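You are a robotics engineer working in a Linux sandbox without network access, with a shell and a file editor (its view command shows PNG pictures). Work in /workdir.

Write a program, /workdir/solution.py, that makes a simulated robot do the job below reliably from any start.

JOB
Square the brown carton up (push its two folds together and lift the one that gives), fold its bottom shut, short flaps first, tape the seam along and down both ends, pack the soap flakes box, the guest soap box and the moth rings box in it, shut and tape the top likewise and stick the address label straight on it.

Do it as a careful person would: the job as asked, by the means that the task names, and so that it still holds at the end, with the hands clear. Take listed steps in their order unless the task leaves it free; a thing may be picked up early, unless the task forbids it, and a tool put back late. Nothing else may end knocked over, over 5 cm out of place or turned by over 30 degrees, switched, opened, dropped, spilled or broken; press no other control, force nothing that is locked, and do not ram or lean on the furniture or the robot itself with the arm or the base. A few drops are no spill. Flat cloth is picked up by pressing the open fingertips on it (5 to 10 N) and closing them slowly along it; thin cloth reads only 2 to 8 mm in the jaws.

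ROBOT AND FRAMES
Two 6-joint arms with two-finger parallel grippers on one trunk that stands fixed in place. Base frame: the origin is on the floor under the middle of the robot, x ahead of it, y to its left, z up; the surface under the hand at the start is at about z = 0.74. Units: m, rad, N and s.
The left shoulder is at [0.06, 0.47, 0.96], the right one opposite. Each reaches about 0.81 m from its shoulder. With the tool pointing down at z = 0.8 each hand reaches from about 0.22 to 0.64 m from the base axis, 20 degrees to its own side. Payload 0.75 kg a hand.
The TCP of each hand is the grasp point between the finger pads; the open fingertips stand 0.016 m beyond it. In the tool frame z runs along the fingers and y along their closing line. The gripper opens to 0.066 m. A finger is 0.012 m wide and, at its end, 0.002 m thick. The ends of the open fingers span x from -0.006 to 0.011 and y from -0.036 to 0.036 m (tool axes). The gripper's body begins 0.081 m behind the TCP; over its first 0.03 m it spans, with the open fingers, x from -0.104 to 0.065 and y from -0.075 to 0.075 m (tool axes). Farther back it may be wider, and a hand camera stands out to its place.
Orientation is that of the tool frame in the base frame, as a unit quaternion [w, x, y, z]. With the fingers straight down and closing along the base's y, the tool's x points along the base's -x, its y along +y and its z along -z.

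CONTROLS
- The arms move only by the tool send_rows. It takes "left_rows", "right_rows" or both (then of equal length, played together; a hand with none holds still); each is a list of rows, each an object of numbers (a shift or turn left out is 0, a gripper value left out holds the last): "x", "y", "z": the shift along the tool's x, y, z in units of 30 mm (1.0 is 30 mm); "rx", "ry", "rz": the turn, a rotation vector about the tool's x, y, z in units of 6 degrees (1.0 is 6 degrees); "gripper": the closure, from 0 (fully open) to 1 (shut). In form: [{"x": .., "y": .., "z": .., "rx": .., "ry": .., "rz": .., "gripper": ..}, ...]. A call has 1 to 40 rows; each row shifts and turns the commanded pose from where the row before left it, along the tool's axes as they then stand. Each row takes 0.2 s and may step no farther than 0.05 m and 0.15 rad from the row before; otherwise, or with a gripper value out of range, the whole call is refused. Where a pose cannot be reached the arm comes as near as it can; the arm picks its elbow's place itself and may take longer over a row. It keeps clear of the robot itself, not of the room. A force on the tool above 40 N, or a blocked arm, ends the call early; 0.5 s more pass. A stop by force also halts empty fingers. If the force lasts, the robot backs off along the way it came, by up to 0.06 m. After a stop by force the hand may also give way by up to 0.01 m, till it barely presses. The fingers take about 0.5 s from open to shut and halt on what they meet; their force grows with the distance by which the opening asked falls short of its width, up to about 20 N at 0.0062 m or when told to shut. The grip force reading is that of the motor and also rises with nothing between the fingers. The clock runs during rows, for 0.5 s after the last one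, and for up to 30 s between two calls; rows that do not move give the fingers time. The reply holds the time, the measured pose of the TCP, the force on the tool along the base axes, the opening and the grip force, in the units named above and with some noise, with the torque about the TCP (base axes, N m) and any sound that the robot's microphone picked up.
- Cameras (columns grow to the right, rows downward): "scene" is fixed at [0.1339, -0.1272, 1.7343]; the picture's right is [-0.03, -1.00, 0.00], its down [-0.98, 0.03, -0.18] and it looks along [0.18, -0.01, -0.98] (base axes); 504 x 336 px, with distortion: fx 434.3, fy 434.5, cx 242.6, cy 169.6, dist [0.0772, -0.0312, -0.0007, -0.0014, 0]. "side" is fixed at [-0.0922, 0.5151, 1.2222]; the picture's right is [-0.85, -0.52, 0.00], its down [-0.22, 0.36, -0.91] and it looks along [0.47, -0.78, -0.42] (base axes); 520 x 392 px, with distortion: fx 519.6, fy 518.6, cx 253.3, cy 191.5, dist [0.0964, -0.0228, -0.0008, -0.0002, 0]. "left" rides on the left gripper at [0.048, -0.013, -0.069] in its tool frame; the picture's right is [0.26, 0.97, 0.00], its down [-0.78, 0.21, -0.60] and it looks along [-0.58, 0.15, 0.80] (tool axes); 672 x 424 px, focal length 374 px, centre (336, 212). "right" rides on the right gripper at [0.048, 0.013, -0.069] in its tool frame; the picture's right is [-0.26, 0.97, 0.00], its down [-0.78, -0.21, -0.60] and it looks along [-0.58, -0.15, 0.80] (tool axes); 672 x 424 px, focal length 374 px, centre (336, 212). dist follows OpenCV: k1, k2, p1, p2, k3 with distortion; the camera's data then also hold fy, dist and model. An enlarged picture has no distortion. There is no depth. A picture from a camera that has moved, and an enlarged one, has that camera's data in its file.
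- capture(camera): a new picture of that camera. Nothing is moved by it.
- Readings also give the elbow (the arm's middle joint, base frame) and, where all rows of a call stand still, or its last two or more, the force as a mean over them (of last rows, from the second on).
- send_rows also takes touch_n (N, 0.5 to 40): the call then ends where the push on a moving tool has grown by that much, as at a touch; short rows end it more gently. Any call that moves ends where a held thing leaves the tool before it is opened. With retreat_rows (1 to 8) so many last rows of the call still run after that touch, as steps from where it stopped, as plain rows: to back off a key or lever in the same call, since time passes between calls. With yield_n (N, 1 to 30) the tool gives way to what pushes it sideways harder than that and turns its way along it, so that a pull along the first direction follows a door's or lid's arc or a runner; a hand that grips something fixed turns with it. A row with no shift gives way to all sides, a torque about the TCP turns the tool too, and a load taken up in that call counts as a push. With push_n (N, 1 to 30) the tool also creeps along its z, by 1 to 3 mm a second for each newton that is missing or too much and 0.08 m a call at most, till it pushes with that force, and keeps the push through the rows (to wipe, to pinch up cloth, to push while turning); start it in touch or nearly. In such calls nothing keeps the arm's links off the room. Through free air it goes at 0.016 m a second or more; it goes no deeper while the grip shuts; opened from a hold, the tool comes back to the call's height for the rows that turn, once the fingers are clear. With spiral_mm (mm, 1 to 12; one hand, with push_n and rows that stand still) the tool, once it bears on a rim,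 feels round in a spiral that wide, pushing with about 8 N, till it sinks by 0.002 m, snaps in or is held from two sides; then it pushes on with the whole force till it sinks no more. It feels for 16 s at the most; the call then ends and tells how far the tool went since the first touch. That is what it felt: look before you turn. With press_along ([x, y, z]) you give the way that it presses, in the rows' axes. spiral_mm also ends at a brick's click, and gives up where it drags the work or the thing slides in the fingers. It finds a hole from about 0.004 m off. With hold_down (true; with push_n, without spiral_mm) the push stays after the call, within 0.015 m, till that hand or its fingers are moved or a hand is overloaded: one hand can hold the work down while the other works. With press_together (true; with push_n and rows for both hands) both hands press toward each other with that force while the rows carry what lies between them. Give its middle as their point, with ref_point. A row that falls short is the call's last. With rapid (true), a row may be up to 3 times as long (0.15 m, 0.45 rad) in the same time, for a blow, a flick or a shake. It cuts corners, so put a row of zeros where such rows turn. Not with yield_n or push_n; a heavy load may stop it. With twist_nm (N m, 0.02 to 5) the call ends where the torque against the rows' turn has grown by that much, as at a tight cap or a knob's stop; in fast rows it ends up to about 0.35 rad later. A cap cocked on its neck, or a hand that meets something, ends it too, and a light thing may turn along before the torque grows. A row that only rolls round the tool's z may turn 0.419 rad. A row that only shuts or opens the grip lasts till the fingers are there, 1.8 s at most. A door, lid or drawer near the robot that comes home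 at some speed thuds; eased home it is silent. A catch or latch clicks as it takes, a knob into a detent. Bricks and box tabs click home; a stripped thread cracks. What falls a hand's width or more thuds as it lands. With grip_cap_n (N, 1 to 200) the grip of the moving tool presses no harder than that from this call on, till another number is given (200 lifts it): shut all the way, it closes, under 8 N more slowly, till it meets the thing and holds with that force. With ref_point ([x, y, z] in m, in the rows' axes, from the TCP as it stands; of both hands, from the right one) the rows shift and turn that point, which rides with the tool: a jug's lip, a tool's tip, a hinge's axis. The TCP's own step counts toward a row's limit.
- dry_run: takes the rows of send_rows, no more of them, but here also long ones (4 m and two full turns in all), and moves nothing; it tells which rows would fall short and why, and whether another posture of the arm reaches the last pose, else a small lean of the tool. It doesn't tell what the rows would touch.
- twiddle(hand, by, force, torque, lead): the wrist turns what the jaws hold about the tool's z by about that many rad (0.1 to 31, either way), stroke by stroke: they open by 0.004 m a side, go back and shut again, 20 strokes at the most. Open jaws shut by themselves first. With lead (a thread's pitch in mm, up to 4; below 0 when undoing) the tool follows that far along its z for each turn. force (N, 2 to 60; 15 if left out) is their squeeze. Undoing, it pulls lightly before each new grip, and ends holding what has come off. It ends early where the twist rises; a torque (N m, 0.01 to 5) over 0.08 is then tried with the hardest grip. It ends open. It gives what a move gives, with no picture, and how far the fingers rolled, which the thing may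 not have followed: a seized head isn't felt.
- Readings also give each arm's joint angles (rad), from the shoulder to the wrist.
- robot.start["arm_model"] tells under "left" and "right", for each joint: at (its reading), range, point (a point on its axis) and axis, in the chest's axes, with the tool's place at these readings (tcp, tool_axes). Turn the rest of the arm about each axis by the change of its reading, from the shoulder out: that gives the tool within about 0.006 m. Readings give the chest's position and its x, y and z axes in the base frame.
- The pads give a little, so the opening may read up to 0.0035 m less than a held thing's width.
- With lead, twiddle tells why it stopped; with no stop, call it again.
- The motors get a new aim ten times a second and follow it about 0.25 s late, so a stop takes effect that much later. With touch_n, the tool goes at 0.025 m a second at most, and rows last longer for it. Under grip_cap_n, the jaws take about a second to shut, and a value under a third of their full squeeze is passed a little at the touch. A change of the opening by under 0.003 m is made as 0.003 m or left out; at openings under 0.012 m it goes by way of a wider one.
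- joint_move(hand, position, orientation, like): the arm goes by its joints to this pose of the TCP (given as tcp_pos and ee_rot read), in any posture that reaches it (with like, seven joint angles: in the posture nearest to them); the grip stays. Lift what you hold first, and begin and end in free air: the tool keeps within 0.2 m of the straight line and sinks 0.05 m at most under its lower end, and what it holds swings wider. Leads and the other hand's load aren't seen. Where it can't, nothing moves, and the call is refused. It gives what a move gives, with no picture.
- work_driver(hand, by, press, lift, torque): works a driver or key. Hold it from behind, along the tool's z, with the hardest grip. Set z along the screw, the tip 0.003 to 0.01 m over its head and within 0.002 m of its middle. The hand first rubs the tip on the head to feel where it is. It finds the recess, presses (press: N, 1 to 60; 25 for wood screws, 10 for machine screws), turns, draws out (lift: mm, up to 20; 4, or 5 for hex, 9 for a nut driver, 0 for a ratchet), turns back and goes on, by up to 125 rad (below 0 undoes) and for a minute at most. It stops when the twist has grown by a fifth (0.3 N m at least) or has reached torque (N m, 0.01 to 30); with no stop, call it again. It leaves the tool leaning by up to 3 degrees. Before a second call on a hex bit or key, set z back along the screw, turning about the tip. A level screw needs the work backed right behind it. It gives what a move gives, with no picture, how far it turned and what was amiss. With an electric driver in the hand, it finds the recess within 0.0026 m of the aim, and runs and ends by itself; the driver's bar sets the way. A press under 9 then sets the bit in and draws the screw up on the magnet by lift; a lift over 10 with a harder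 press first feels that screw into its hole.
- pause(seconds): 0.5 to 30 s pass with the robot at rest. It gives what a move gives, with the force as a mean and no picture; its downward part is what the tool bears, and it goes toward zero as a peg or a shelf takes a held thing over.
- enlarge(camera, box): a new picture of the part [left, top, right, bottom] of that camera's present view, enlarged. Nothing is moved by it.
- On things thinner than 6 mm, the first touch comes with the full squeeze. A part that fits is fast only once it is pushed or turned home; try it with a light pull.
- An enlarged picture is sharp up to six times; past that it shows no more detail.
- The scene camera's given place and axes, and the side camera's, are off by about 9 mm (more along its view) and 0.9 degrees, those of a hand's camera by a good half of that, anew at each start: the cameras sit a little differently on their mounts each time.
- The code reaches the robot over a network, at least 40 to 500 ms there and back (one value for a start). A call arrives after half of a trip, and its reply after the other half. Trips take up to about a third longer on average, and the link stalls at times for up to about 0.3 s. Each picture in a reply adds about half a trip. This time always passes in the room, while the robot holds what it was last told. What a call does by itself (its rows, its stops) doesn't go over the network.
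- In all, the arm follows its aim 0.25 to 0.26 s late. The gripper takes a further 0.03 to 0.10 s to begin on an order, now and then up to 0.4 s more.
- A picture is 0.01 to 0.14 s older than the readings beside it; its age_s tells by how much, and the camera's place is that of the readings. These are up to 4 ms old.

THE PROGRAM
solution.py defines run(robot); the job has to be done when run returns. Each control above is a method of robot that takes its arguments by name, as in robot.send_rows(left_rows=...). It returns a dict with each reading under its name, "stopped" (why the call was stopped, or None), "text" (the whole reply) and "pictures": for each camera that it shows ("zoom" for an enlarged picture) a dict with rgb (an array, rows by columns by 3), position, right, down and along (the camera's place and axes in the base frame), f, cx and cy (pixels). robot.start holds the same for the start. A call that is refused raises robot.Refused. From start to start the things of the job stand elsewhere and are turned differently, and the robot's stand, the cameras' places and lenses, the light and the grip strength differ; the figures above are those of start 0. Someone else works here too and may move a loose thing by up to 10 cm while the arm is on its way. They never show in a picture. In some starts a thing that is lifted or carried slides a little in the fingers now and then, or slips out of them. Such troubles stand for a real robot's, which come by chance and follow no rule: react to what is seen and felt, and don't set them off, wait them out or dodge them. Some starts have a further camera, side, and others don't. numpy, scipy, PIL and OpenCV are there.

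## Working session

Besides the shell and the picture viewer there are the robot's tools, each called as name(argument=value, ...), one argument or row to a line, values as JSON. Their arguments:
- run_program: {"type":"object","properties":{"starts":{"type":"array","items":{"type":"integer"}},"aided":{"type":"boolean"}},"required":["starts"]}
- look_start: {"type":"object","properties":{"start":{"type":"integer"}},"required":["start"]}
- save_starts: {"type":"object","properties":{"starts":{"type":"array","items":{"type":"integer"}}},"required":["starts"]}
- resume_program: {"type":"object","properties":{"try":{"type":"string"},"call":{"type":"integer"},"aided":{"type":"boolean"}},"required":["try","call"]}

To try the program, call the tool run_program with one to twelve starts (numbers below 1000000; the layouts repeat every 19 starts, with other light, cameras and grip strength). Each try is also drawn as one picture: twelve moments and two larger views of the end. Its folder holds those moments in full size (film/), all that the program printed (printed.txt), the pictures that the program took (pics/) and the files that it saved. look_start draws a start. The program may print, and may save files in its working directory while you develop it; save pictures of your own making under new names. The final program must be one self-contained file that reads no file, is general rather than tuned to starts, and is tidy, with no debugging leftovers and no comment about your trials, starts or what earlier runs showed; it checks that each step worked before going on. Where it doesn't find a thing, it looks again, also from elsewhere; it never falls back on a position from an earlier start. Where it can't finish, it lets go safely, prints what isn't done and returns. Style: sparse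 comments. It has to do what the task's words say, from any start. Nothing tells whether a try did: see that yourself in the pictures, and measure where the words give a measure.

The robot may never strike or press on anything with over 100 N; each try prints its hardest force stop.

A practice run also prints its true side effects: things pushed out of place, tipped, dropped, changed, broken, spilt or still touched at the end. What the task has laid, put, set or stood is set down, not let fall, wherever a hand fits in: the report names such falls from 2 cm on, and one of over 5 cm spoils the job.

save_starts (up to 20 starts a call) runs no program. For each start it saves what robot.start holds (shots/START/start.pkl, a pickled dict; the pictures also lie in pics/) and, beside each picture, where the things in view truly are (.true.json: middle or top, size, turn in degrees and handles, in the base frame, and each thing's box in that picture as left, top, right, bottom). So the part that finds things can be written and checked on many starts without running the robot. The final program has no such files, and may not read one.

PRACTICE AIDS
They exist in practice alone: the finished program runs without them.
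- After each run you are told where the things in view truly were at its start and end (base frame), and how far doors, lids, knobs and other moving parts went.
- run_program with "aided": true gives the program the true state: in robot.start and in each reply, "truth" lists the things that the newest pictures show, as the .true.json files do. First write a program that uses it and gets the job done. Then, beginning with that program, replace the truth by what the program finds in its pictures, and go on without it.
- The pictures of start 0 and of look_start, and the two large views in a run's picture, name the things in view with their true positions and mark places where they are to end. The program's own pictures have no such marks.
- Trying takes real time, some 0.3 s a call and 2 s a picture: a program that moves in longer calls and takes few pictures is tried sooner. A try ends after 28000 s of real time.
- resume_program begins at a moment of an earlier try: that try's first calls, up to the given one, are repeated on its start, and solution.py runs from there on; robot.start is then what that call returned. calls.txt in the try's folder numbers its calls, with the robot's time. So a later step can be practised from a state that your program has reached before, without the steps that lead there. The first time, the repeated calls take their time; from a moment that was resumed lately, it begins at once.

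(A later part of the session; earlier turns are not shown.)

```bash
cd /workdir && cat p/g_strokes.py
```

```text
# ---------------------------------------------------------------- strokes: what one hand does in a step

class Stroke:
    """Named phases of poses, made anew from the things as they were last seen, in one of several variants."""

    def __init__(self, make, hand, *things):
        self.make, self.hand, self.things = make, hand, things
        self.variant, self.path, self.slack = make.variants[0], None, None

    def phases(self, variant=None):
        return self.make(self.hand, *self.things, **(variant or self.variant))

    def __getitem__(self, phase):
        return self.phases()[phase]

    def touches(self):
        return [self.things[0].name if name == 'box' else name for name in self.make.touches]

    def tool(self):
        loads = [thing.load() for thing in self.things if isinstance(thing, HeldGun)]
        return joined([hand_shape(self.hand, self.make.width), *loads])


def stroke(width=OPEN, touches=('carton',), **choices):
    def declare(make):
        make.width, make.touches = width, touches
        make.variants = [dict(zip(choices, values)) for values in itertools.product(*choices.values())]
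        make.variants.sort(key=lambda variant: sum(choices[key].index(value) for key, value in variant.items()))
        return make
    return declare


def leaning(out, lean):
    """The direction of fingers that point down while the hand leans out."""
    return -Z * cos(lean) - out * sin(lean)


def raised(pose, by):
    return moved(pose, by * Z)


@stroke(touches=(), side=(0, -25, 25), steep=(48, 60), flip=(1, -1))
def watch(hand, thing, side, steep, flip):
    """Aims the hand's camera at a thing from its own side."""
    target = thing.solids()[:, 0].mean(0)
    line = rot(Z, side) @ vec(0, -SIDE[hand] * cos(steep), sin(steep))
    return dict(start=[looking(hand, target + 0.38 * line, target, flip * Z)])


@stroke(lean=(25, 0, 42), sign=(1, -1))
def drag(hand, carton, target, lean, sign):
    """Both open fingertips press on the middle of the flat or folded carton and take it along."""
    along, depth = (0.075, 0.005) if carton.lying else (0, -0.001)

    def pose(c):
        axes = frame(leaning(SIDE[hand] * c.ex, lean), sign * c.ey)
        return tip_at(c.at(along, 0, depth + 0.0045 * sin(lean)), axes)
    first, last, clear = pose(carton), pose(target), 0.016 if carton.lying else 0.055
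    return dict(start=[raised(first, clear + 0.045)], near=[raised(first, clear)], press=[first],
                go=[pose(carton.towards(target, share)) for share in sweep(0, 1, 0.25)],
                away=[raised(last, clear + 0.045)])


def slanted(out, lean):
    return frame_x(leaning(out, lean), out * cos(lean) - Z * sin(lean))


@stroke(lean=(25, 12, 35))
def slide(hand, carton, target, lean):
    """One of two hands that take the flat carton between them by its folds."""
    def pose(c, gap, up=0.0):
        fold = (-0.108 - gap, 0, 0.001 + up) if hand == 'left' else (0.258 + gap, 0, 0.004 + up)
        return tip_at(c.at(*fold) + 0.009 * sin(lean) * Z, slanted(SIDE[hand] * c.ex, lean), x=-0.001)
    return dict(start=[pose(carton, 0.014, 0.06)], near=[pose(carton, 0.012, 0.014)], down=[pose(carton, 0.01)],
                clamp=[pose(carton, -0.003)], go=[pose(carton.towards(target, share), -0.003) for share in sweep(0, 1, 0.25)],
                free=[pose(target, 0.012)], away=[pose(target, 0.014, 0.06)])


def wall_angles(c):
    """Where the walls stand now, and the angles at which to feel while they come apart."""
    first = c.wall if c.wall > 10 else 2
    return first, [angle for angle in (8, 20, 32) if angle > first], sweep(min(max(first, 32) + 4, 86), 90, 4.5)


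@stroke()
def stop_fold(hand, c):
    """Holds the fold that stays on the table."""
    def pose(angle, gap=0.0):
        lean = np.interp(angle, [25, 85], [3, 52])
        return tip_at(c.at(-0.105 - gap, 0, -0.001 + 0.009 * sin(lean)), slanted(-c.ex, lean), x=-0.001)
    first, opening, rest = wall_angles(c)
    return dict(start=[raised(pose(first, 0.012 + 0.03 * sin(first)), 0.06)], near=[raised(pose(first, 0.01), 0.012)],
                down=[pose(first, 0.008)], squeeze=[pose(first)], open=[*map(pose, opening)], upright=[*map(pose, rest)],
                away=[raised(pose(90, 0.03), 0.02), raised(pose(60, 0.08), 0.1)])


@stroke(lean=(30, 18))
def lift_fold(hand, c, lean):
    """Pushes the other fold toward it and lifts it over."""
    def pose(angle, gap=0.0):
        fold = vec(0.213 + 0.147 * cos(angle), 0.004 + 0.147 * sin(angle))
        x, z = fold + gap * unit(fold)
        depth = np.interp(angle, [20, 70], [0.0025, 0.005])
        return tip_at(c.at(x - 0.105, 0, z - np.interp(angle, [50, 90], [0, 0.008])),
                      slanted(c.ex, np.interp(angle, [30, 90], [lean, -10])), x=-0.001 - 0.42 * depth, depth=depth)
    first, opening, rest = wall_angles(c)
    return dict(start=[raised(pose(first, 0.014), 0.055)], near=[raised(pose(first, 0.012), 0.012)],
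                down=[pose(first, 0.012)], squeeze=[pose(first, -0.012 if opening else -0.004)],
                open=[pose(angle, -0.0133 + angle / 6000) for angle in opening],
                upright=[pose(angle, -0.005) for angle in rest],
                lift=[raised(pose(90, -0.005), 0.03)], away=[raised(pose(90, 0.02), 0.08)])


@stroke(0, swing=(30, 10), dip=(0.2, 0.45), sign=(1, -1))
def brace(hand, c, swing, dip, sign):
    """Folds a short bottom flap in while the carton lies, so that it keeps the walls from springing back."""
    def pose(angle, off=0.0):
        off, turn = off + 0.003, swing * angle / 100
        point = c.at(-0.1035 + 0.06 * sin(angle) - off * cos(angle), -0.05 - 0.06 * cos(angle) - off * sin(angle), 0.1)
        return tip_at(point, frame_x(c.axes @ vec(cos(turn), sin(turn), -dip), -sign * Z))
    return dict(start=[pose(0, 0.07)], near=[pose(0, 0.008)], fold=[pose(angle) for angle in sweep(0, 100, 8)],
                away=[pose(angle, 0.006) for angle in sweep(90, 10, 20)] + [pose(0, 0.06)])


def carried(start, via, end, turn, share, up=0.0):
    """The middle of the carton's walls and its attitude on its way to via, rolled toward the robot there, and on to the end."""
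    place, roll = start.towards(via, min(share, 1)).towards(end, max(share - 2, 0)), -turn * np.clip(share - 1, 0, 1)
    middle = 0.078 * Z if start.lying else -HEIGHT / 2 * Z
    lowest = ((corners(start.shape()) - middle) @ rot(X, roll)[2]).min()
    return vec(place.x, place.y, place.z - lowest + up), place.axes @ rot(X, roll), middle


def carry_shares(turn):
    return [0, 0.5, *sweep(1, 2, 10 / max(turn, 10)), 2.5, 3]


def carry_sweep(start, via, end, turn):
    ways = (carried(start, via, end, turn, share, 0.02) for share in carry_shares(turn))
    return joined(placed(start.shape(), centre - axes @ middle, axes) for centre, axes, middle in ways)


@stroke(twist=(-18, 18, 0, -36, 36), tilt=(7, 0, 14), sign=(1, -1))
def carry(hand, start, via, end, turn, twist, tilt, sign):
    """One of two hands that clamp the carton between its end walls."""
    def pose(share, gap, up=0.0):
        centre, axes, _ = carried(start, via, end, turn, share, up)
        out, lean = SIDE[hand] * X, tilt * (1 - 2 * np.clip(share - 1, 0, 1) * (turn == 180))
        if start.lying:
            grip, tool = 0.022 * Z, frame(-out * cos(tilt - 7) + Y * sin(tilt - 7) * np.clip(share - 1, 0, 1), sign * Z)
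        else:
            grip, tool = (-0.012 if turn else 0.012) * Z, frame_x(leaning(out, 90 - lean), rot(X, twist) @ Z * sign)
        return tip_at(centre + axes @ (grip + out * (0.108 + gap)), axes @ tool)
    squeeze, high = -0.007, 0.12
    return dict(start=[pose(0, 0.05, high)], near=[pose(0, 0.045, 0.03), pose(0, 0.025)], clamp=[pose(0, squeeze)],
                lift=[pose(0, squeeze, 0.02)], go=[pose(share, squeeze, 0.02) for share in carry_shares(turn)],
                lower=[pose(3, squeeze)], free=[pose(3, 0.025)], away=[pose(3, 0.045, 0.03), pose(3, 0.05, high)])


def straddling(c, side, along, lean, tilt, sign):
    """One open finger folds a flap while the other comes down outside its wall and holds the carton back."""
    out = c.out(side)
    axes = frame(leaning(out, lean) * cos(tilt) + c.ex * sin(tilt), sign * (out * cos(lean) - Z * sin(lean)))
    return lambda angle, off=0.0: tip_at(c.on_flap(side, angle, OPEN * cos(lean) - 0.0055, off) + along, axes, y=-sign * 0.034)


@stroke(sign=(1, -1))
def hold_short(hand, c, sign):
    pose, rest = straddling(c, 'left', 0.032 * c.ey, 48, 0, sign), min(c.left, 60)
    return dict(start=[raised(pose(rest, 0.028), 0.06)], near=[pose(rest, 0.014)],
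                half=[pose(angle) for angle in np.linspace(rest - 10, max(rest, 40), 11)],
                fold=[pose(angle) for angle in np.linspace(max(rest, 40), 97, 9)],
                away=[moved(pose(97), 0.02 * Z - 0.03 * c.ex), moved(pose(97), 0.11 * Z - 0.08 * c.ex)])


@stroke()
def span_shorts(hand, c):
    """Folds the right flap with one finger; then each finger holds one short flap down."""
    def pose(angle, off=0.0, inward=0.0, lean=12):
        point = c.on_flap('right', angle, 0.055, off) + 0.032 * c.ey - inward * c.ex
        return tip_at(point, frame(leaning(c.ex, max(lean, 8 - angle)), -c.ex), y=-0.033)
    rest = min(c.right, 60)
    return dict(start=[raised(pose(rest, 0.02), 0.07)], near=[pose(rest, 0.014)],
                half=[pose(angle) for angle in np.linspace(rest - 10, max(rest, 40), 11)],
                fold=[pose(angle) for angle in np.linspace(max(rest, 40), 92, 9)],
                span=[pose(92, 0, 0.0185), pose(98, 0, 0.022, 0)],
                away=[raised(pose(98, 0, 0.022, 0), 0.02), pose(90, 0.1, -0.05, 30)])


@stroke(0.05, sign=(1, -1))
def pinch_long(hand, c, sign):
    """Takes the near flap by its end and rolls it about its crease, which puts no push on the carton."""
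    def pose(angle, lead=0.0, back=0.0):
        roll = angle + lead
        axes = frame(c.ex * cos(15) - (Z * cos(roll) + c.ey * sin(roll)) * sin(15), sign * (c.ey * cos(roll) - Z * sin(roll)))
        return tip_at(c.on_flap('near', angle, 0.056, -0.0017) - (0.083 + back) * c.ex, axes)
    rest = min(c.near, 42)
    return dict(start=[raised(pose(rest, 0, 0.075), 0.04)], near=[pose(rest, 0, 0.05)], around=[pose(rest)],
                fold=[pose(angle, min(angle - rest, 14)) for angle in sweep(rest, 72, 4.5)],
                back=[pose(angle) for angle in sweep(65, 42, 8)],
                away=[pose(42, 0, 0.06), moved(pose(42, 0, 0.06), 0.05 * (Z - c.ey))])


@stroke(sign=(1, -1))
def hold_long(hand, c, sign):
    pose, rest = straddling(c, 'near', -0.05 * c.ex, 22, 22, sign), min(c.near, 60)
    return dict(start=[moved(pose(rest, 0.04), 0.04 * Z - 0.05 * c.ex)], near=[pose(rest - 8, 0.025), pose(rest - 5, 0.006)],
                fold=[pose(angle) for angle in sweep(rest - 5, 98, 6.5)],
                away=[pose(75, 0.01), pose(50, 0.03), moved(pose(50, 0.03), 0.05 * Z - 0.04 * c.ex)])


@stroke(0, sign=(1, -1))
def push_long(hand, c, sign):
    axes, rest = frame_x(c.axes @ vec(-0.61, -0.18, -0.77), sign * Z), min(c.far, 60)

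    def pose(angle, off=0.0):
        return tip_at(c.on_flap('far', angle, 0.057, off + 0.003) - 0.04 * c.ex, axes)
    return dict(start=[moved(pose(rest, 0.03), 0.08 * Z + 0.04 * c.ex)], near=[raised(pose(rest, 0.025), 0.04), pose(rest, 0.016)],
                fold=[pose(angle) for angle in sweep(rest - 12, 96, 6.5)],
                away=[raised(pose(75), 0.02), raised(pose(65), 0.06), moved(pose(65), 0.09 * Z + 0.06 * c.ex)])


def spreading(hand, c, side, lean):
    out = SIDE[hand] * c.ex

    def pose(angle):
        return tip_at(c.on_flap(side, angle, 0.058, -0.0067), frame_x(leaning(out, lean), -out))
    inside = max(getattr(c, side), 0) + 16
    return dict(start=[moved(pose(inside), 0.08 * Z + 0.03 * out)], near=[raised(pose(inside), 0.035)], enter=[pose(inside)],
                bend=[pose(angle) for angle in sweep(16, -58, 6.5)],
                away=[*map(pose, (-45, -30, -12)), moved(pose(-12), 0.06 * Z + 0.02 * out), moved(pose(-12), 0.09 * Z + 0.05 * out)])


@stroke(0)
def spread_short(hand, c):
    return spreading(hand, c, hand, 20)


@stroke(0)
def spread_long(hand, c):
    return spreading(hand, c, {'left': 'near', 'right': 'far'}[hand], 35)


def handling(box, entry, target, tilt, offset, over, side):
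    """Grips a box from above and sets it down elsewhere; the target's turn says how the hand stands there."""
    def pose(b, up=0.0):
        return tip_at(b.at(0, offset, b.size[2] - 0.016 + up), b.axes @ rot(X, tilt) @ frame(-Z, -X))
    box = box.but(yaw=target.yaw + side + wrap(box.yaw - target.yaw - side, 90 if box.size[0] == box.size[1] else 180))
    return dict(start=[pose(box, 0.085)], near=[pose(box, 0.036)], around=[pose(box)], lift=[pose(box, over)],
                go=[pose(box.towards(entry, share), over) for share in sweep(0, 1, 0.25)], over=[pose(target, 0.62 * over)],
                above=[pose(target, 0.012)], down=[pose(target)], out=[pose(target, 0.03)],
                away=[pose(target, 0.62 * over), pose(entry, over)])


@stroke(touches=('box',), tilt=(0, 15, -15), side=(45, -45, 135, -135))
def park_box(hand, box, target, tilt, side):
    return handling(box, target, target, tilt, 0, 0.1, side)


# Where a box goes in the carton, how the hand tilts, and how far off the middle it grips.
PACKING = {'soap flakes box': (0.039, 0.014, 14, 0), 'guest soap box': (-0.037, -0.027, 0, 0.004),
           'moth rings box': (-0.035, 0.042, 18, -0.002)}


def packed(box, c, along=None):
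    x, y, _ = c.at(along or PACKING[box.name][0], PACKING[box.name][1])
    return box.but(x=x, y=y, yaw=c.yaw, height=0.008)


@stroke(touches=('carton', 'box'), side=(45, -45, 135, -135))
def pack_box(hand, box, c, side):
    return handling(box, packed(box, c, -0.045), packed(box, c), *PACKING[box.name][2:], 0.185, side)


SWING = 38


def gun_arc(gun, angle, tilt):
    """The hand's pose on the handle when the gun is raised about its roller end."""
    ahead, up = 0.241 * (1 - cos(angle)) + 0.03 * sin(angle), 0.241 * sin(angle) - 0.03 * (1 - cos(angle))
    return gun.at(ahead, 0, up + 0.006), gun.axes @ rot(Y, -tilt) @ DOWN


def hanging(gun, tilt=0):
    return vec(0.35, gun.y, 1.09), rot(Y, -tilt) @ DOWN


@stroke(touches=('tape gun',))
def take_gun(hand, gun):
    """The gun swings down in the grip as it is raised; the hand tilts to meet it."""
    grip = gun_arc(gun, 0, 0)
    return dict(start=[raised(grip, 0.13)], near=[raised(grip, 0.05)], around=[grip],
                lift=[gun_arc(gun, angle, min(0.6 * angle, SWING)) for angle in sweep(0, 66, 6)],
                hang=[raised(gun_arc(gun, 66, SWING), 0.06), hanging(gun)])


@stroke(touches=('tape gun',), tilt=(20, 30))
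def lay_gun(hand, gun, swing, tilt):
    first = 90 - tilt - swing
    touch = gun_arc(gun, first, tilt)
    return dict(start=[hanging(gun)], near=[raised(touch, 0.06), raised(touch, 0.012)], touch=[touch],
                lay=[raised(gun_arc(gun, angle, tilt * angle / first), -0.002) for angle in sweep(first, 0, 5)],
                away=[raised(gun_arc(gun, 0, 0), 0.12)])


WALL_PRESSES = sweep(-0.003, 0.024, 0.003)


def rolling(c, held, x, z, lean, facing, press, give=6.2, skew=0.0):
    """The roller pressed on a place of the seam's line, on a face from 0 (left wall) by 90 (top) to 180 (right wall)."""
    def axes(angle):
        pull = rot(Z, skew) @ c.ex
        return np.column_stack([leaning(pull, angle), Z * sin(angle) - pull * cos(angle), cross(Z, pull)])
    roller = c.at(x, 0, z) + (Z * sin(facing) - c.ex * cos(facing)) * (0.0125 - press)
    origin, turn = held.but(give=0).in_hand()
    R = axes(lean - give) @ turn.T
    return roller - axes(lean) @ Gun.ROLLER - R @ origin + 0.006 * Z, R


def holding(c, along, turn, lean, sign):
    axes = c.axes @ rot(Z, turn) @ frame(leaning(-X, lean), sign * Y)
    return lambda up, across=0.0: tip_at(c.at(along, across, up), axes)


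@stroke(sign=(1, -1))
def hold_end(hand, c, sign):
    """Holds both long flaps down at the left end."""
    pose = holding(c, -0.08, 0, 42, sign)
    clear = moved(pose(0.11), -0.02 * c.ex)
    return dict(start=[clear], near=[pose(0.065)], press=[pose(-0.012)], away=[pose(0.04), clear])


@stroke(sign=(1, -1))
def hold_edge(hand, c, sign):
    """Holds the carton down by its near flap, clear of the seam."""
    pose = holding(c, -0.035, 80, 47, sign)
    return dict(start=[pose(0.08, -0.1)], near=[pose(0.025, -0.052)], press=[pose(-0.025, -0.052)],
                away=[pose(0.02, -0.052), pose(0.08, -0.1)])


@stroke(0.02, touches=('carton', 'tape gun'))
def tape_right(hand, c, held):
    """From the middle of the seam to the right end and down that wall."""
    pose = functools.partial(rolling, c, held)
    return dict(start=[pose(0.1, 0.1, 45, 90, 0, 0)], near=[pose(-0.02, 0.045, 45, 90, 0, 0), pose(-0.02, 0.015, 45, 90, 0, 0)],
                press=[pose(-0.02, 0.0015, 45, 90, 0.012)],
                top=[pose(x, 0.0015, np.interp(x, [0.03, 0.108], [45, 60]), 90, 0.012) for x in sweep(-0.02, 0.108, 0.01)],
                edge=[pose(0.122, 0.004, 65, 135, 0, 4), pose(0.118, -0.02, 80, 180, 0, -4.3)],
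                land=[pose(0.108, -0.02, 80, 180, press, -4.3) for press in WALL_PRESSES],
                wall=[pose(0.108, -0.052, 80, 180, press, -4.3) for press in WALL_PRESSES[::-1]],
                away=[pose(0.16, -0.02, 60, 180, 0, 0), pose(0.2, 0.05, 35, 180, 0, 0)])


@stroke(0.02, touches=('carton', 'tape gun'))
def tape_left(hand, c, held):
    """Up the left wall and along the seam, onto the first strip."""
    pose = functools.partial(rolling, c, held)
    return dict(start=[pose(0.06, 0.06, 33, 90, 0, 0)],
                near=[pose(-0.135, 0.035, 28, 0, 0, 0), pose(-0.118, -0.04, 17, 0, 0, 0, -5)],
                press=[pose(-0.108, -0.04, 16, 0, 0.018, skew=-5)],
                wall=[pose(-0.108, z, np.interp(z, [-0.04, 0], [16, 21]), 0, 0.018, skew=-5) for z in sweep(-0.04, 0, 0.005)],
                edge=[pose(-0.108, 0.0015, 21, facing, 0.018 - 0.008 * facing / 90, skew=-5 * cos(facing))
                      for facing in sweep(11, 90, 12)],
                top=[pose(x, 0.0015, np.interp(x, [-0.108, 0], [21, 30]), 90, 0.012) for x in sweep(-0.1, 0, 0.01)],
                away=[pose(0.1, 0.08, 40, 90, 0, 0)])


LABEL_SIDE = -0.03


@stroke(0.026, touches=('carton', 'label feeder'), sign=(1, -1), turn=(-25, -5, -45))
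def take_label(hand, label, c, sign, turn):
    """Pinches the end that juts out of the feeder, and lays the label's other end down first."""
    def pose(point, way, pitch, back=0.0):
        axes = rot(cross(Z, way), pitch) @ frame(rot(Z, turn) @ way, sign * Z)
        return tip_at(point - back * axes[:, 2], axes)
    end, spot, way = label.at(0, -0.042), c.at(-0.042, LABEL_SIDE, 0.002), c.ex
    high = max(spot[2] + 0.07 - end[2], 0.06)
    return dict(start=[raised(pose(end, label.ey, 12, 0.06), 0.06)], near=[pose(end, label.ey, 12, 0.04)],
                around=[pose(end, label.ey, 12)], peel=[raised(pose(end, label.ey, 12, 0.02), 0.03)],
                go=[raised(pose(end, label.ey, 12, 0.03), high), raised(pose(spot, way, 28), 0.07)],
                lay=[raised(pose(spot, way, 28), 0.012)],
                out=[moved(pose(spot, way, 28), 0.012 * Z - 0.035 * way)],
                away=[moved(pose(spot, way, 28), 0.08 * Z - 0.08 * way)])


@stroke(0.04, sign=(1, -1), lean=(25, 10))
def press_label(hand, c, label, sign, lean):
    axes = frame(leaning(c.ex, lean), sign * c.ey)
    phases = dict(start=[tip_at(label.at(0, 0.07, 0.08), axes)])
    for i, along in enumerate((0.04, 0.015, -0.015, -0.04)):
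        above = tip_at(label.at(0, along, 0.016), axes)
        phases.update({f'above {i}': [above], f'press {i}': [raised(above, -0.023)], f'lift {i}': [above]})
    return dict(phases, away=phases['start'])
```

```bash
cd /workdir && cat p/c_arms.py p/h_planning.py
```

```text
# ---------------------------------------------------------------- moving the arms

STICTION = vec(3.4, 15, 7.5, 4, 5, 4) * 1e-3
NOTHING = joined([])


def sag(q):
    return vec(0, -0.012 - 0.057 * (0.06 * math.cos(q[1]) + 0.3 * math.sin(q[1])), -0.006, 0, 0, 0)


def eased(path):
    """Slows the end of a joint path so that the arm does not overshoot."""
    return np.vstack([path[:-1], path[-2] + np.outer([0.62, 0.88, 1], path[-1] - path[-2])])


class Arms:
    """Drives the arms in true joint angles, which are the read ones plus a calibrated offset."""

    def __init__(self, robot):
        self.robot, self.last = robot, robot.start
        self.offset = {hand: np.zeros(6) for hand in HANDS}
        self.width = {hand: self.last[hand + '_width'] for hand in HANDS}
        self.load = {hand: NOTHING for hand in HANDS}
        self.sent, self.aim, self.drag, self.bias, self.unsure = {}, {}, {}, {}, {}
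        self.heard = ''
        for hand in HANDS:
            self.resync(hand)

    def call(self, name, **arguments):
        self.last = getattr(self.robot, name)(**arguments)
        self.heard += ''.join(line for line in self.last['text'].splitlines() if line.startswith('heard'))
        if self.last['stopped'] or 'out of reach' in self.last['text']:
            for hand in HANDS:
                if name == 'pause' or hand + '_rows' in arguments or hand == arguments.get('hand'):
                    self.resync(hand)
            return False
        return True

    def pause(self):
        return self.call('pause', seconds=0.5)

    def read_pose(self, hand):
        w, x, y, z = self.last[hand + '_ee_rot']
        return np.array(self.last[hand + '_tcp_pos']), Rotation.from_quat([x, y, z, w]).as_matrix()

    def read_joints(self, hand):
        coarse = np.delete(self.last[hand + '_joint angles'], 2)
        fine = nearest_posture(hand, [self.read_pose(hand)], coarse)
        return fine[0] if fine is not None and np.abs(fine[0] - coarse).max() < 0.012 else coarse

    def joints(self, hand):
        return self.read_joints(hand) + self.offset[hand]

    def pose(self, hand):
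        return forward(hand, self.joints(hand))

    def goal(self, hand):
        return forward(hand, self.aim[hand])

    def opening(self, hand):
        return self.last[hand + '_width']

    def force(self, hand):
        return np.array(self.last[hand + '_wrist_force'])

    def tool_shape(self, hand, width=None):
        return joined([hand_shape(hand, max(self.width[hand], self.opening(hand)) if width is None else width),
                       self.load[hand]])

    def shape(self, hand):
        return arm_shape(hand, self.joints(hand), self.tool_shape(hand))

    def resync(self, hand):
        self.sent[hand], self.aim[hand] = self.read_pose(hand), self.joints(hand)
        self.drag[hand], self.bias[hand], self.unsure[hand] = np.zeros(6), np.zeros(6), True

    def command(self, hand, q):
        """The pose to ask for so that the joints come to rest at q, despite weight and friction."""
        self.drag[hand] = np.clip(self.drag[hand] + (q - self.aim[hand]) / 0.003, -1, 1)
        self.aim[hand] = q
        return q - self.offset[hand] + sag(q) + STICTION * self.drag[hand] + self.bias[hand]

    def swing(self, hand, q):
        """One move by the joints; it also fixes what the commanded pose is."""
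        asked = self.command(hand, q)
        self.sent[hand], self.unsure[hand] = forward(hand, asked), False
        x, y, z, w = Rotation.from_matrix(self.sent[hand][1]).as_quat().tolist()
        try:
            return self.call('joint_move', hand=hand, position=self.sent[hand][0].tolist(), orientation=[w, x, y, z],
                             like=np.insert(asked, 2, 0).tolist())
        except self.robot.Refused:
            self.resync(hand)
            return False

    def follow(self, paths, widths=(), **options):
        """Plays joint paths of equal length, a row for each entry. False if the robot stopped early."""
        self.width.update(widths)
        rows = {hand: [] for hand in paths}
        for entry in zip(*paths.values()):
            poses = {hand: forward(hand, self.command(hand, q)) for hand, q in zip(paths, entry)}
            n = max(steps_between(self.sent[hand], poses[hand], 0.049, 0.147) for hand in paths)
            for hand in paths:
                for p, R in blend(self.sent[hand], poses[hand], np.arange(1, n + 1) / n):
                    p0, R0 = self.sent[hand]
                    values = [*(p - p0) @ R0 / 0.03, *np.degrees(turn_of(R0.T @ R)) / 6]
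                    row = dict(zip(('x', 'y', 'z', 'rx', 'ry', 'rz'), map(float, values)))
                    if hand in widths:
                        row['gripper'] = float(np.clip(1 - widths[hand] / OPEN, 0, 1))
                    rows[hand].append(row)
                    self.sent[hand] = p0 + R0 @ vec(*values[:3]) * 0.03, R0 @ turned(np.radians(values[3:]) * 6)
        return all(self.call('send_rows', **{hand + '_rows': part[i:i + 40] for hand, part in rows.items()}, **options)
                   for i in range(0, max(map(len, rows.values())), 40))

    def grip(self, hand, width, **options):
        return self.follow({hand: [self.aim[hand]]}, {hand: width}, **options)

    def trace(self, tracks, step, turn=0.12):
        """Joint paths from the present aim through pose lists."""
        n = max(map(len, tracks.values()))
        dense = fill({hand: [self.goal(hand), *track, *track[-1:] * (n - len(track))]
                      for hand, track in tracks.items()}, step, turn)
        paths = {hand: nearest_posture(hand, poses, self.aim[hand]) for hand, poses in dense.items()}
        for hand, q in paths.items():
            if q is None or joint_room(q[1:] - self.offset[hand]) < -0.03:
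                raise Trouble(f'the {hand} hand cannot reach where it has to go')
        return paths

    def move(self, tracks, step, turn):
        return self.follow({hand: eased(q)[1:] for hand, q in self.trace(tracks, step, turn).items()})

    def relax(self):
        self.bias = {hand: np.zeros(6) for hand in HANDS}

    def correct(self, hand, free):
        """Leans the command against a load, so that the fingertips keep their aim across a direction."""
        (p, R), (P, Q) = self.pose(hand), self.goal(hand)
        error = P + 0.016 * Q[:, 2] - p - 0.016 * R[:, 2]
        twist = np.r_[error - free * (error @ free), turn_of(Q @ R.T)]
        self.bias[hand] = self.bias[hand] + 0.8 * np.linalg.lstsq(jacobian(hand, self.joints(hand)), twist, 1e-2)[0]


class Room:
    """Known obstacles, and collision-free joint paths among them."""

    def __init__(self, arms):
        self.arms = arms
        self.things = {'table': (block((-0.2, -2, 0.5), (2, 2, TABLE)), 0.02), 'platform': (PLATFORM, 0.025),
                       'behind': (block((-0.6, -0.3, 0.8), (0.0, 0.3, 2)), 0.02)}
        self.random = np.random.default_rng(0)

    def put(self, name, solids, margin=0.025):
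        self.things[name] = solids, margin

    def obstacles(self, without=()):
        kept = [thing for name, thing in self.things.items() if name not in without]
        return joined(solids for solids, _ in kept), np.concatenate([[m] * len(solids) for solids, m in kept])

    def clearance(self, hand, q, tool_shape, obstacles):
        """Gaps between an arm's parts, but the upper arm, and obstacles along a joint path."""
        shape = arm_shape(hand, q, tool_shape)
        own = gaps(shape[:, ARM_PARTS + 1:], np.concatenate([shape[:, :3], np.broadcast_to(self.base(hand), (len(q), 1, 5, 3))], 1))
        return gaps(shape[:, 1:], obstacles), own.min((1, 2))

    @staticmethod
    def base(hand):
        return solid(SHOULDER[hand] - 0.04 * Z, (0.075, 0.075, 0.1))

    def route(self, hand, goal):
        """Corner points of a path from the present aim to a goal, by a two-way random tree."""
        arms, start = self.arms, self.arms.aim[hand]
        tool, other = arms.tool_shape(hand), arms.shape(OTHER[hand])
        solids, margins = self.obstacles()
        solids, margins = joined([solids, other]), np.r_[np.maximum(margins, 0.022), [0.04] * len(other)]
        at_ends, own_at_ends = self.clearance(hand, np.array([start, goal]), tool, solids)
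        low, high = LOW + arms.offset[hand] + 0.06, HIGH + arms.offset[hand] - 0.06

        def length(a, b):
            return norm((a - b) * LEVER)

        def free_share(a, b):
            q = np.linspace(a, b, 2 + int(length(a, b) / 0.015))
            for first in range(1, len(q), 12):
                part = q[first:first + 12]
                gap, own = self.clearance(hand, part, tool, solids)
                need = margins
                for end, there in zip((start, goal), at_ends):
                    need = np.minimum(need, there - 0.003 + 0.1 * length(part, end)[:, None, None])
                blocked = (gap < need).any((1, 2)) | (own < min(0.01, own_at_ends.min() - 0.003))
                if blocked.any():
                    return (first + blocked.argmax() - 1) / (len(q) - 1)
            return 1

        def free(a, b):
            return free_share(a, b) == 1

        def grow(tree, target):
            nearest = min(tree, key=lambda path: length(path[-1], target))
            share = free_share(nearest[-1], target)
            if share > 0:
                tree.append(nearest + [target if share == 1 else nearest[-1] + (target - nearest[-1]) * share * 0.7])
                return tree[-1]

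        trees, path = ([[start]], [[goal]]), [start, goal] if free(start, goal) else None
        for i in range(1500):
            if path:
                break
            tree, spread = trees[i % 2], self.random.uniform(0.03, 0.15 + 0.0003 * i)
            centre = start + (goal - start) * self.random.uniform() if i % 4 < 2 else tree[self.random.integers(len(tree))][-1]
            sample = centre + self.random.normal(0, spread, 6) / np.maximum(LEVER, 0.3)
            one = grow(tree, np.clip(sample, low, high))
            two = one and grow(trees[1 - i % 2], one[-1])
            if two and length(one[-1], two[-1]) < 1e-9:
                path = (one + two[-2::-1])[::1 - 2 * (i % 2)]
        if not path:
            raise Trouble(f'no free way for the {hand} hand')
        for _ in range(25 if len(path) > 2 else 0):
            i, j = np.sort(self.random.integers(len(path) - 1, size=2))
            a, b = (path[k] + (path[k + 1] - path[k]) * self.random.uniform() for k in (i, j))
            if i < j and free(a, b):
                path[i + 1:j + 1] = [a, b]
        for i in range(len(path) - 2, 0, -1):
            if free(path[i - 1], path[i + 1]):
                del path[i]
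        return path

    def travel(self, hand, goal):
        """Moves a hand through free air; the wrist's singularity is crossed by a joint move."""
        arms = self.arms
        arms.bias[hand] = np.zeros(6)
        if arms.unsure[hand]:
            arms.swing(hand, arms.joints(hand))
        corners_, path = self.route(hand, goal), [arms.aim[hand]]
        for a, b in zip(corners_, corners_[1:]):
            n = max(norm((a - b) * LEVER) / 0.05, np.abs(a - b).max() / 0.13)
            path += list(eased(np.linspace(a, b, 2 + int(n)))[1:])
        path = np.array(path)
        singular = np.abs(path[:, 4] - arms.offset[hand][4]) < 0.15
        awkward = singular[1:] | singular[:-1]
        for by_joints, group in itertools.groupby(range(1, len(path)), key=lambda i: awkward[i - 1]):
            part = path[list(group)]
            stops = part[::-8][::-1]
            if not (all(arms.swing(hand, q) for q in stops) if by_joints else arms.follow({hand: part})):
                raise Trouble(f'the {hand} hand was stopped on its way')
        if np.abs(arms.joints(hand) - goal).max() > 0.1 and not arms.swing(hand, goal):
            raise Trouble(f'the {hand} hand did not arrive')

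    def slack(self, hand, q, tool, without=()):
        """How much room a joint path has to spare, in metres: to obstacles and, scaled, to joint limits."""
        solids, margins = self.obstacles((*without, 'table', 'platform'))
        read = q - self.arms.offset[hand]
        gap, own = self.clearance(hand, q, tool, solids)
        platform = gaps(arm_shape(hand, read, tool[:BODY_PARTS + FINGER_PARTS])[:, 2:], PLATFORM).min()
        table = corners(arm_shape(hand, q, tool[:BODY_PARTS]))[..., 2].min() - TABLE
        return min((gap - margins + 0.015).min(), own.min(), platform - 0.002, table, spare_reach(read))

    def spare(self, solids, without=()):
        others, margins = self.obstacles((*without, 'table'))
        return (gaps(solids[None], others) - margins + 0.015).min()


# ---------------------------------------------------------------- choosing variants and places

ENOUGH = 0.015
Choice = collections.namedtuple('Choice', 'thing slack needs cost')


def rate(room, stroke, floor=-1.0):
    """Gives a stroke its roomiest variant and joint path, and tells its slack; anything below the floor is as bad."""
    hand, tool, best = stroke.hand, stroke.tool(), floor
    stroke.path = None
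    for rank, variant in enumerate(stroke.make.variants):
        cap = ENOUGH - 0.0003 * rank
        if best >= cap:
            break
        poses = [pose for phase in stroke.phases(variant).values() for pose in phase]
        for q in postures(hand, fill({hand: poses}, 0.04, 0.3)[hand]):
            q -= 2 * np.pi * np.round((q.max(0) + q.min(0)) / (4 * np.pi))
            if min(cap, spare_reach(q - room.arms.offset[hand])) > best:
                slack = min(cap, room.slack(hand, thinned(q), tool, stroke.touches())) - 0.0001 * (q[0, 4] < 0)
                if slack > best:
                    best, stroke.variant, stroke.path = slack, variant, q
    stroke.slack = best
    return best


def thinned(q, spacing=0.025):
    way = np.r_[0, np.cumsum(norm(np.diff(q, axis=0) * LEVER))]
    return q[np.r_[np.unique(way // spacing, return_index=True)[1], -1]]


def rate_all(room, needs, floor=-1.0, order=None):
    """The least slack among needs: strokes, solids that the carton sweeps, or plain numbers."""
    least, order = ENOUGH, order or list(range(len(needs)))
    for i in list(order):
        need = needs[i]
        least = min(least, rate(room, need, floor) if isinstance(need, Stroke) else
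                    room.spare(need, ('carton',)) if isinstance(need, np.ndarray) else need)
        if least <= floor:
            order.insert(0, order.pop(order.index(i)))
            break
    return least


def best_of(room, options, needs, found=None):
    """The best of (cost, option) pairs by the slack of what each needs, less its cost."""
    best, order = found or Choice(None, -1.0, [], 0), []
    for cost, option in sorted(options, key=lambda pair: pair[0]):
        if ENOUGH - 0.003 - cost <= best.slack - best.cost:
            break
        wanted = needs(option)
        order = order or list(range(len(wanted)))
        floor = best.slack - best.cost + cost
        slack = rate_all(room, wanted, floor, order)
        if slack > floor + 1e-9:
            best = Choice(option, slack, wanted, cost)
    if best.thing is None:
        raise Trouble('no place within reach')
    return best


def best_place(room, wish, needs, turning=1):
    """Searches around a wished place, from coarse to fine."""
    def around(centre, xs, ys, turns):
        for dx, dy, turn in itertools.product(xs, ys, np.unique(turning * turns)):
            thing = centre.but(x=centre.x + dx, y=centre.y + dy, yaw=centre.yaw + turn)
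            yield 0.04 * norm(thing.at() - wish.at()) + 0.0002 * abs(thing.yaw - wish.yaw), thing
    best = best_of(room, around(wish, sweep(-0.048, 0.072, 0.024), sweep(-0.105, 0.105, 0.035), vec(0, -12, 12)), needs)
    for size in (1, 1, 0.5):
        best = best_of(room, around(best.thing, *(size * vec(0, -step, step) for step in (0.01, 0.016, 6))), needs, best)
    return best


def on_table(room, carton):
    return corners(carton.solids()[::3])[..., 0].min() - room.near_edge - 0.008


def needs_to_square(room, c):
    square = c.but(wall=90)
    return [on_table(room, c), joined([c.solids(), square.solids(), c.but(wall=45).solids()]),
            Stroke(brace, 'left', square), Stroke(lift_fold, 'right', c), Stroke(stop_fold, 'left', c)]


def needs_to_shut(room, c):
    return [on_table(room, c), c.solids(), *(Stroke(make, 'left', c) for make in (pinch_long, hold_short, hold_long)),
            *(Stroke(make, 'right', c) for make in (span_shorts, push_long))]


def needs_to_pack(room, c):
    boxes = [Box(name=name, size=size, x=0.35, y=0.3, yaw=-90) for name, (size, _) in BOXES.items()]
    return [c.flaps(-58, -58).solids(), *(Stroke(pack_box, 'left', box, c) for box in boxes), *needs_to_shut(room, c.flaps(-26, -23)),
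            *(Stroke(make, hand, c) for make in (spread_long, spread_short) for hand in HANDS)]


def needs_to_tape(room, c):
    held = HeldGun(z=0.006)
    return [on_table(room, c), c.solids(), Stroke(tape_right, 'right', c, held), Stroke(tape_left, 'right', c, held),
            Stroke(hold_edge, 'left', c), Stroke(hold_end, 'left', c)]


def clamping(start, via, end, turn):
    return [Stroke(carry, hand, start, via, end, turn) for hand in HANDS]


def needs_to_carry(start, via, end, turn):
    return [carry_sweep(start, via, end, turn), *clamping(start, via, end, turn)]


def needs_to_shift(room, make, hands, start, end):
    """For one of the ways to move the carton without turning it over."""
    if make is carry:
        return needs_to_carry(start, start, end, 0)
    way = joined(start.towards(end, share).solids() for share in (0.33, 0.67))
    return [end.solids(), room.spare(way, ('carton', 'platform')), *(Stroke(make, hand, start, end) for hand in hands)]


def label_spot(c):
    return Label(x=c.at(0, LABEL_SIDE)[0], y=c.at(0, LABEL_SIDE)[1], z=c.z, height=c.height + 0.0035, yaw=c.yaw - 90)


def needs_to_label(room, c, label):
    return [on_table(room, c), c.solids(), Stroke(take_label, 'left', label, c), Stroke(press_label, 'right', c, label_spot(c))]


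def plan_places(room, flat, label):
    """A choice of where the carton is to be for each step."""
    plan = {}
    inverted = flat.but(lying=False, wall=90, legs=0).flaps(0, 0)
    upright = inverted.but(legs=90)

    def choose(name, carton, x, y, needs):
        plan[name] = best_place(room, carton.but(x=x, y=y, yaw=-90), needs)
        return plan[name].thing
    shut = choose('bottom', inverted.but(wall=84, left=44), 0.335, -0.02, lambda c: needs_to_shut(room, c))
    lying = choose('square', flat.but(lying=True, wall=2, legs=0).flaps(0, 0), 0.35, -0.03,
                   lambda c: needs_to_square(room, c) + clamping(c.but(wall=85), shut, shut, 90)).but(wall=85, left=45)
    choose('stand', lying, *lying.towards(shut, 0.5).at()[:2], lambda via: needs_to_carry(lying, via, shut, 90))
    pack = choose('top', upright, 0.335, -0.02, lambda c: needs_to_pack(room, c))
    taped = choose('bottom tape', inverted.flaps(90, 90), 0.33, -0.11, lambda c: needs_to_tape(room, c))
    choose('turn over', taped, 0.34, -0.1, lambda via: needs_to_carry(via, via, pack, 180))
    taped = choose('top tape', upright.flaps(90, 90), 0.33, -0.11, lambda c: needs_to_tape(room, c))
    choose('label', taped, taped.x, taped.y, lambda c: needs_to_label(room, c, label))
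    return plan


def swept(needs):
    """What the needs pass through near the table."""
    solids = joined(need if isinstance(need, np.ndarray) else arm_shape(need.hand, thinned(need.path), need.tool()).reshape(-1, 5, 3)
                    for need in needs if not isinstance(need, float))
    return solids[corners(solids)[..., 2].min(1) < TABLE + 0.11]


def parking(room, box, carton, busy):
    """A choice of a spot where a box is out of the way of what is busy, and from where it can be packed."""
    def options():
        for x, y, yaw in itertools.product(sweep(room.near_edge + 0.04, 0.62, 0.025), sweep(0.1, room.left_edge - 0.04, 0.025),
                                           (-90, 0, -180, -45, -135, 90)):
            yield 0.01 * math.hypot(x - 0.35, y - 0.3), box.but(x=x, y=y, yaw=yaw)

    def needs(spot):
        solids = spot.solids()
        x, y, _ = corners(solids)[0].T
        return [min(x.min() - room.near_edge, room.left_edge - y.max()) - 0.005, gaps(solids[None], busy).min() - 0.015,
                room.spare(solids, (box.name,)) - 0.015, Stroke(park_box, 'left', spot, spot), Stroke(pack_box, 'left', spot, carton)]
    return best_of(room, options(), needs)
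```

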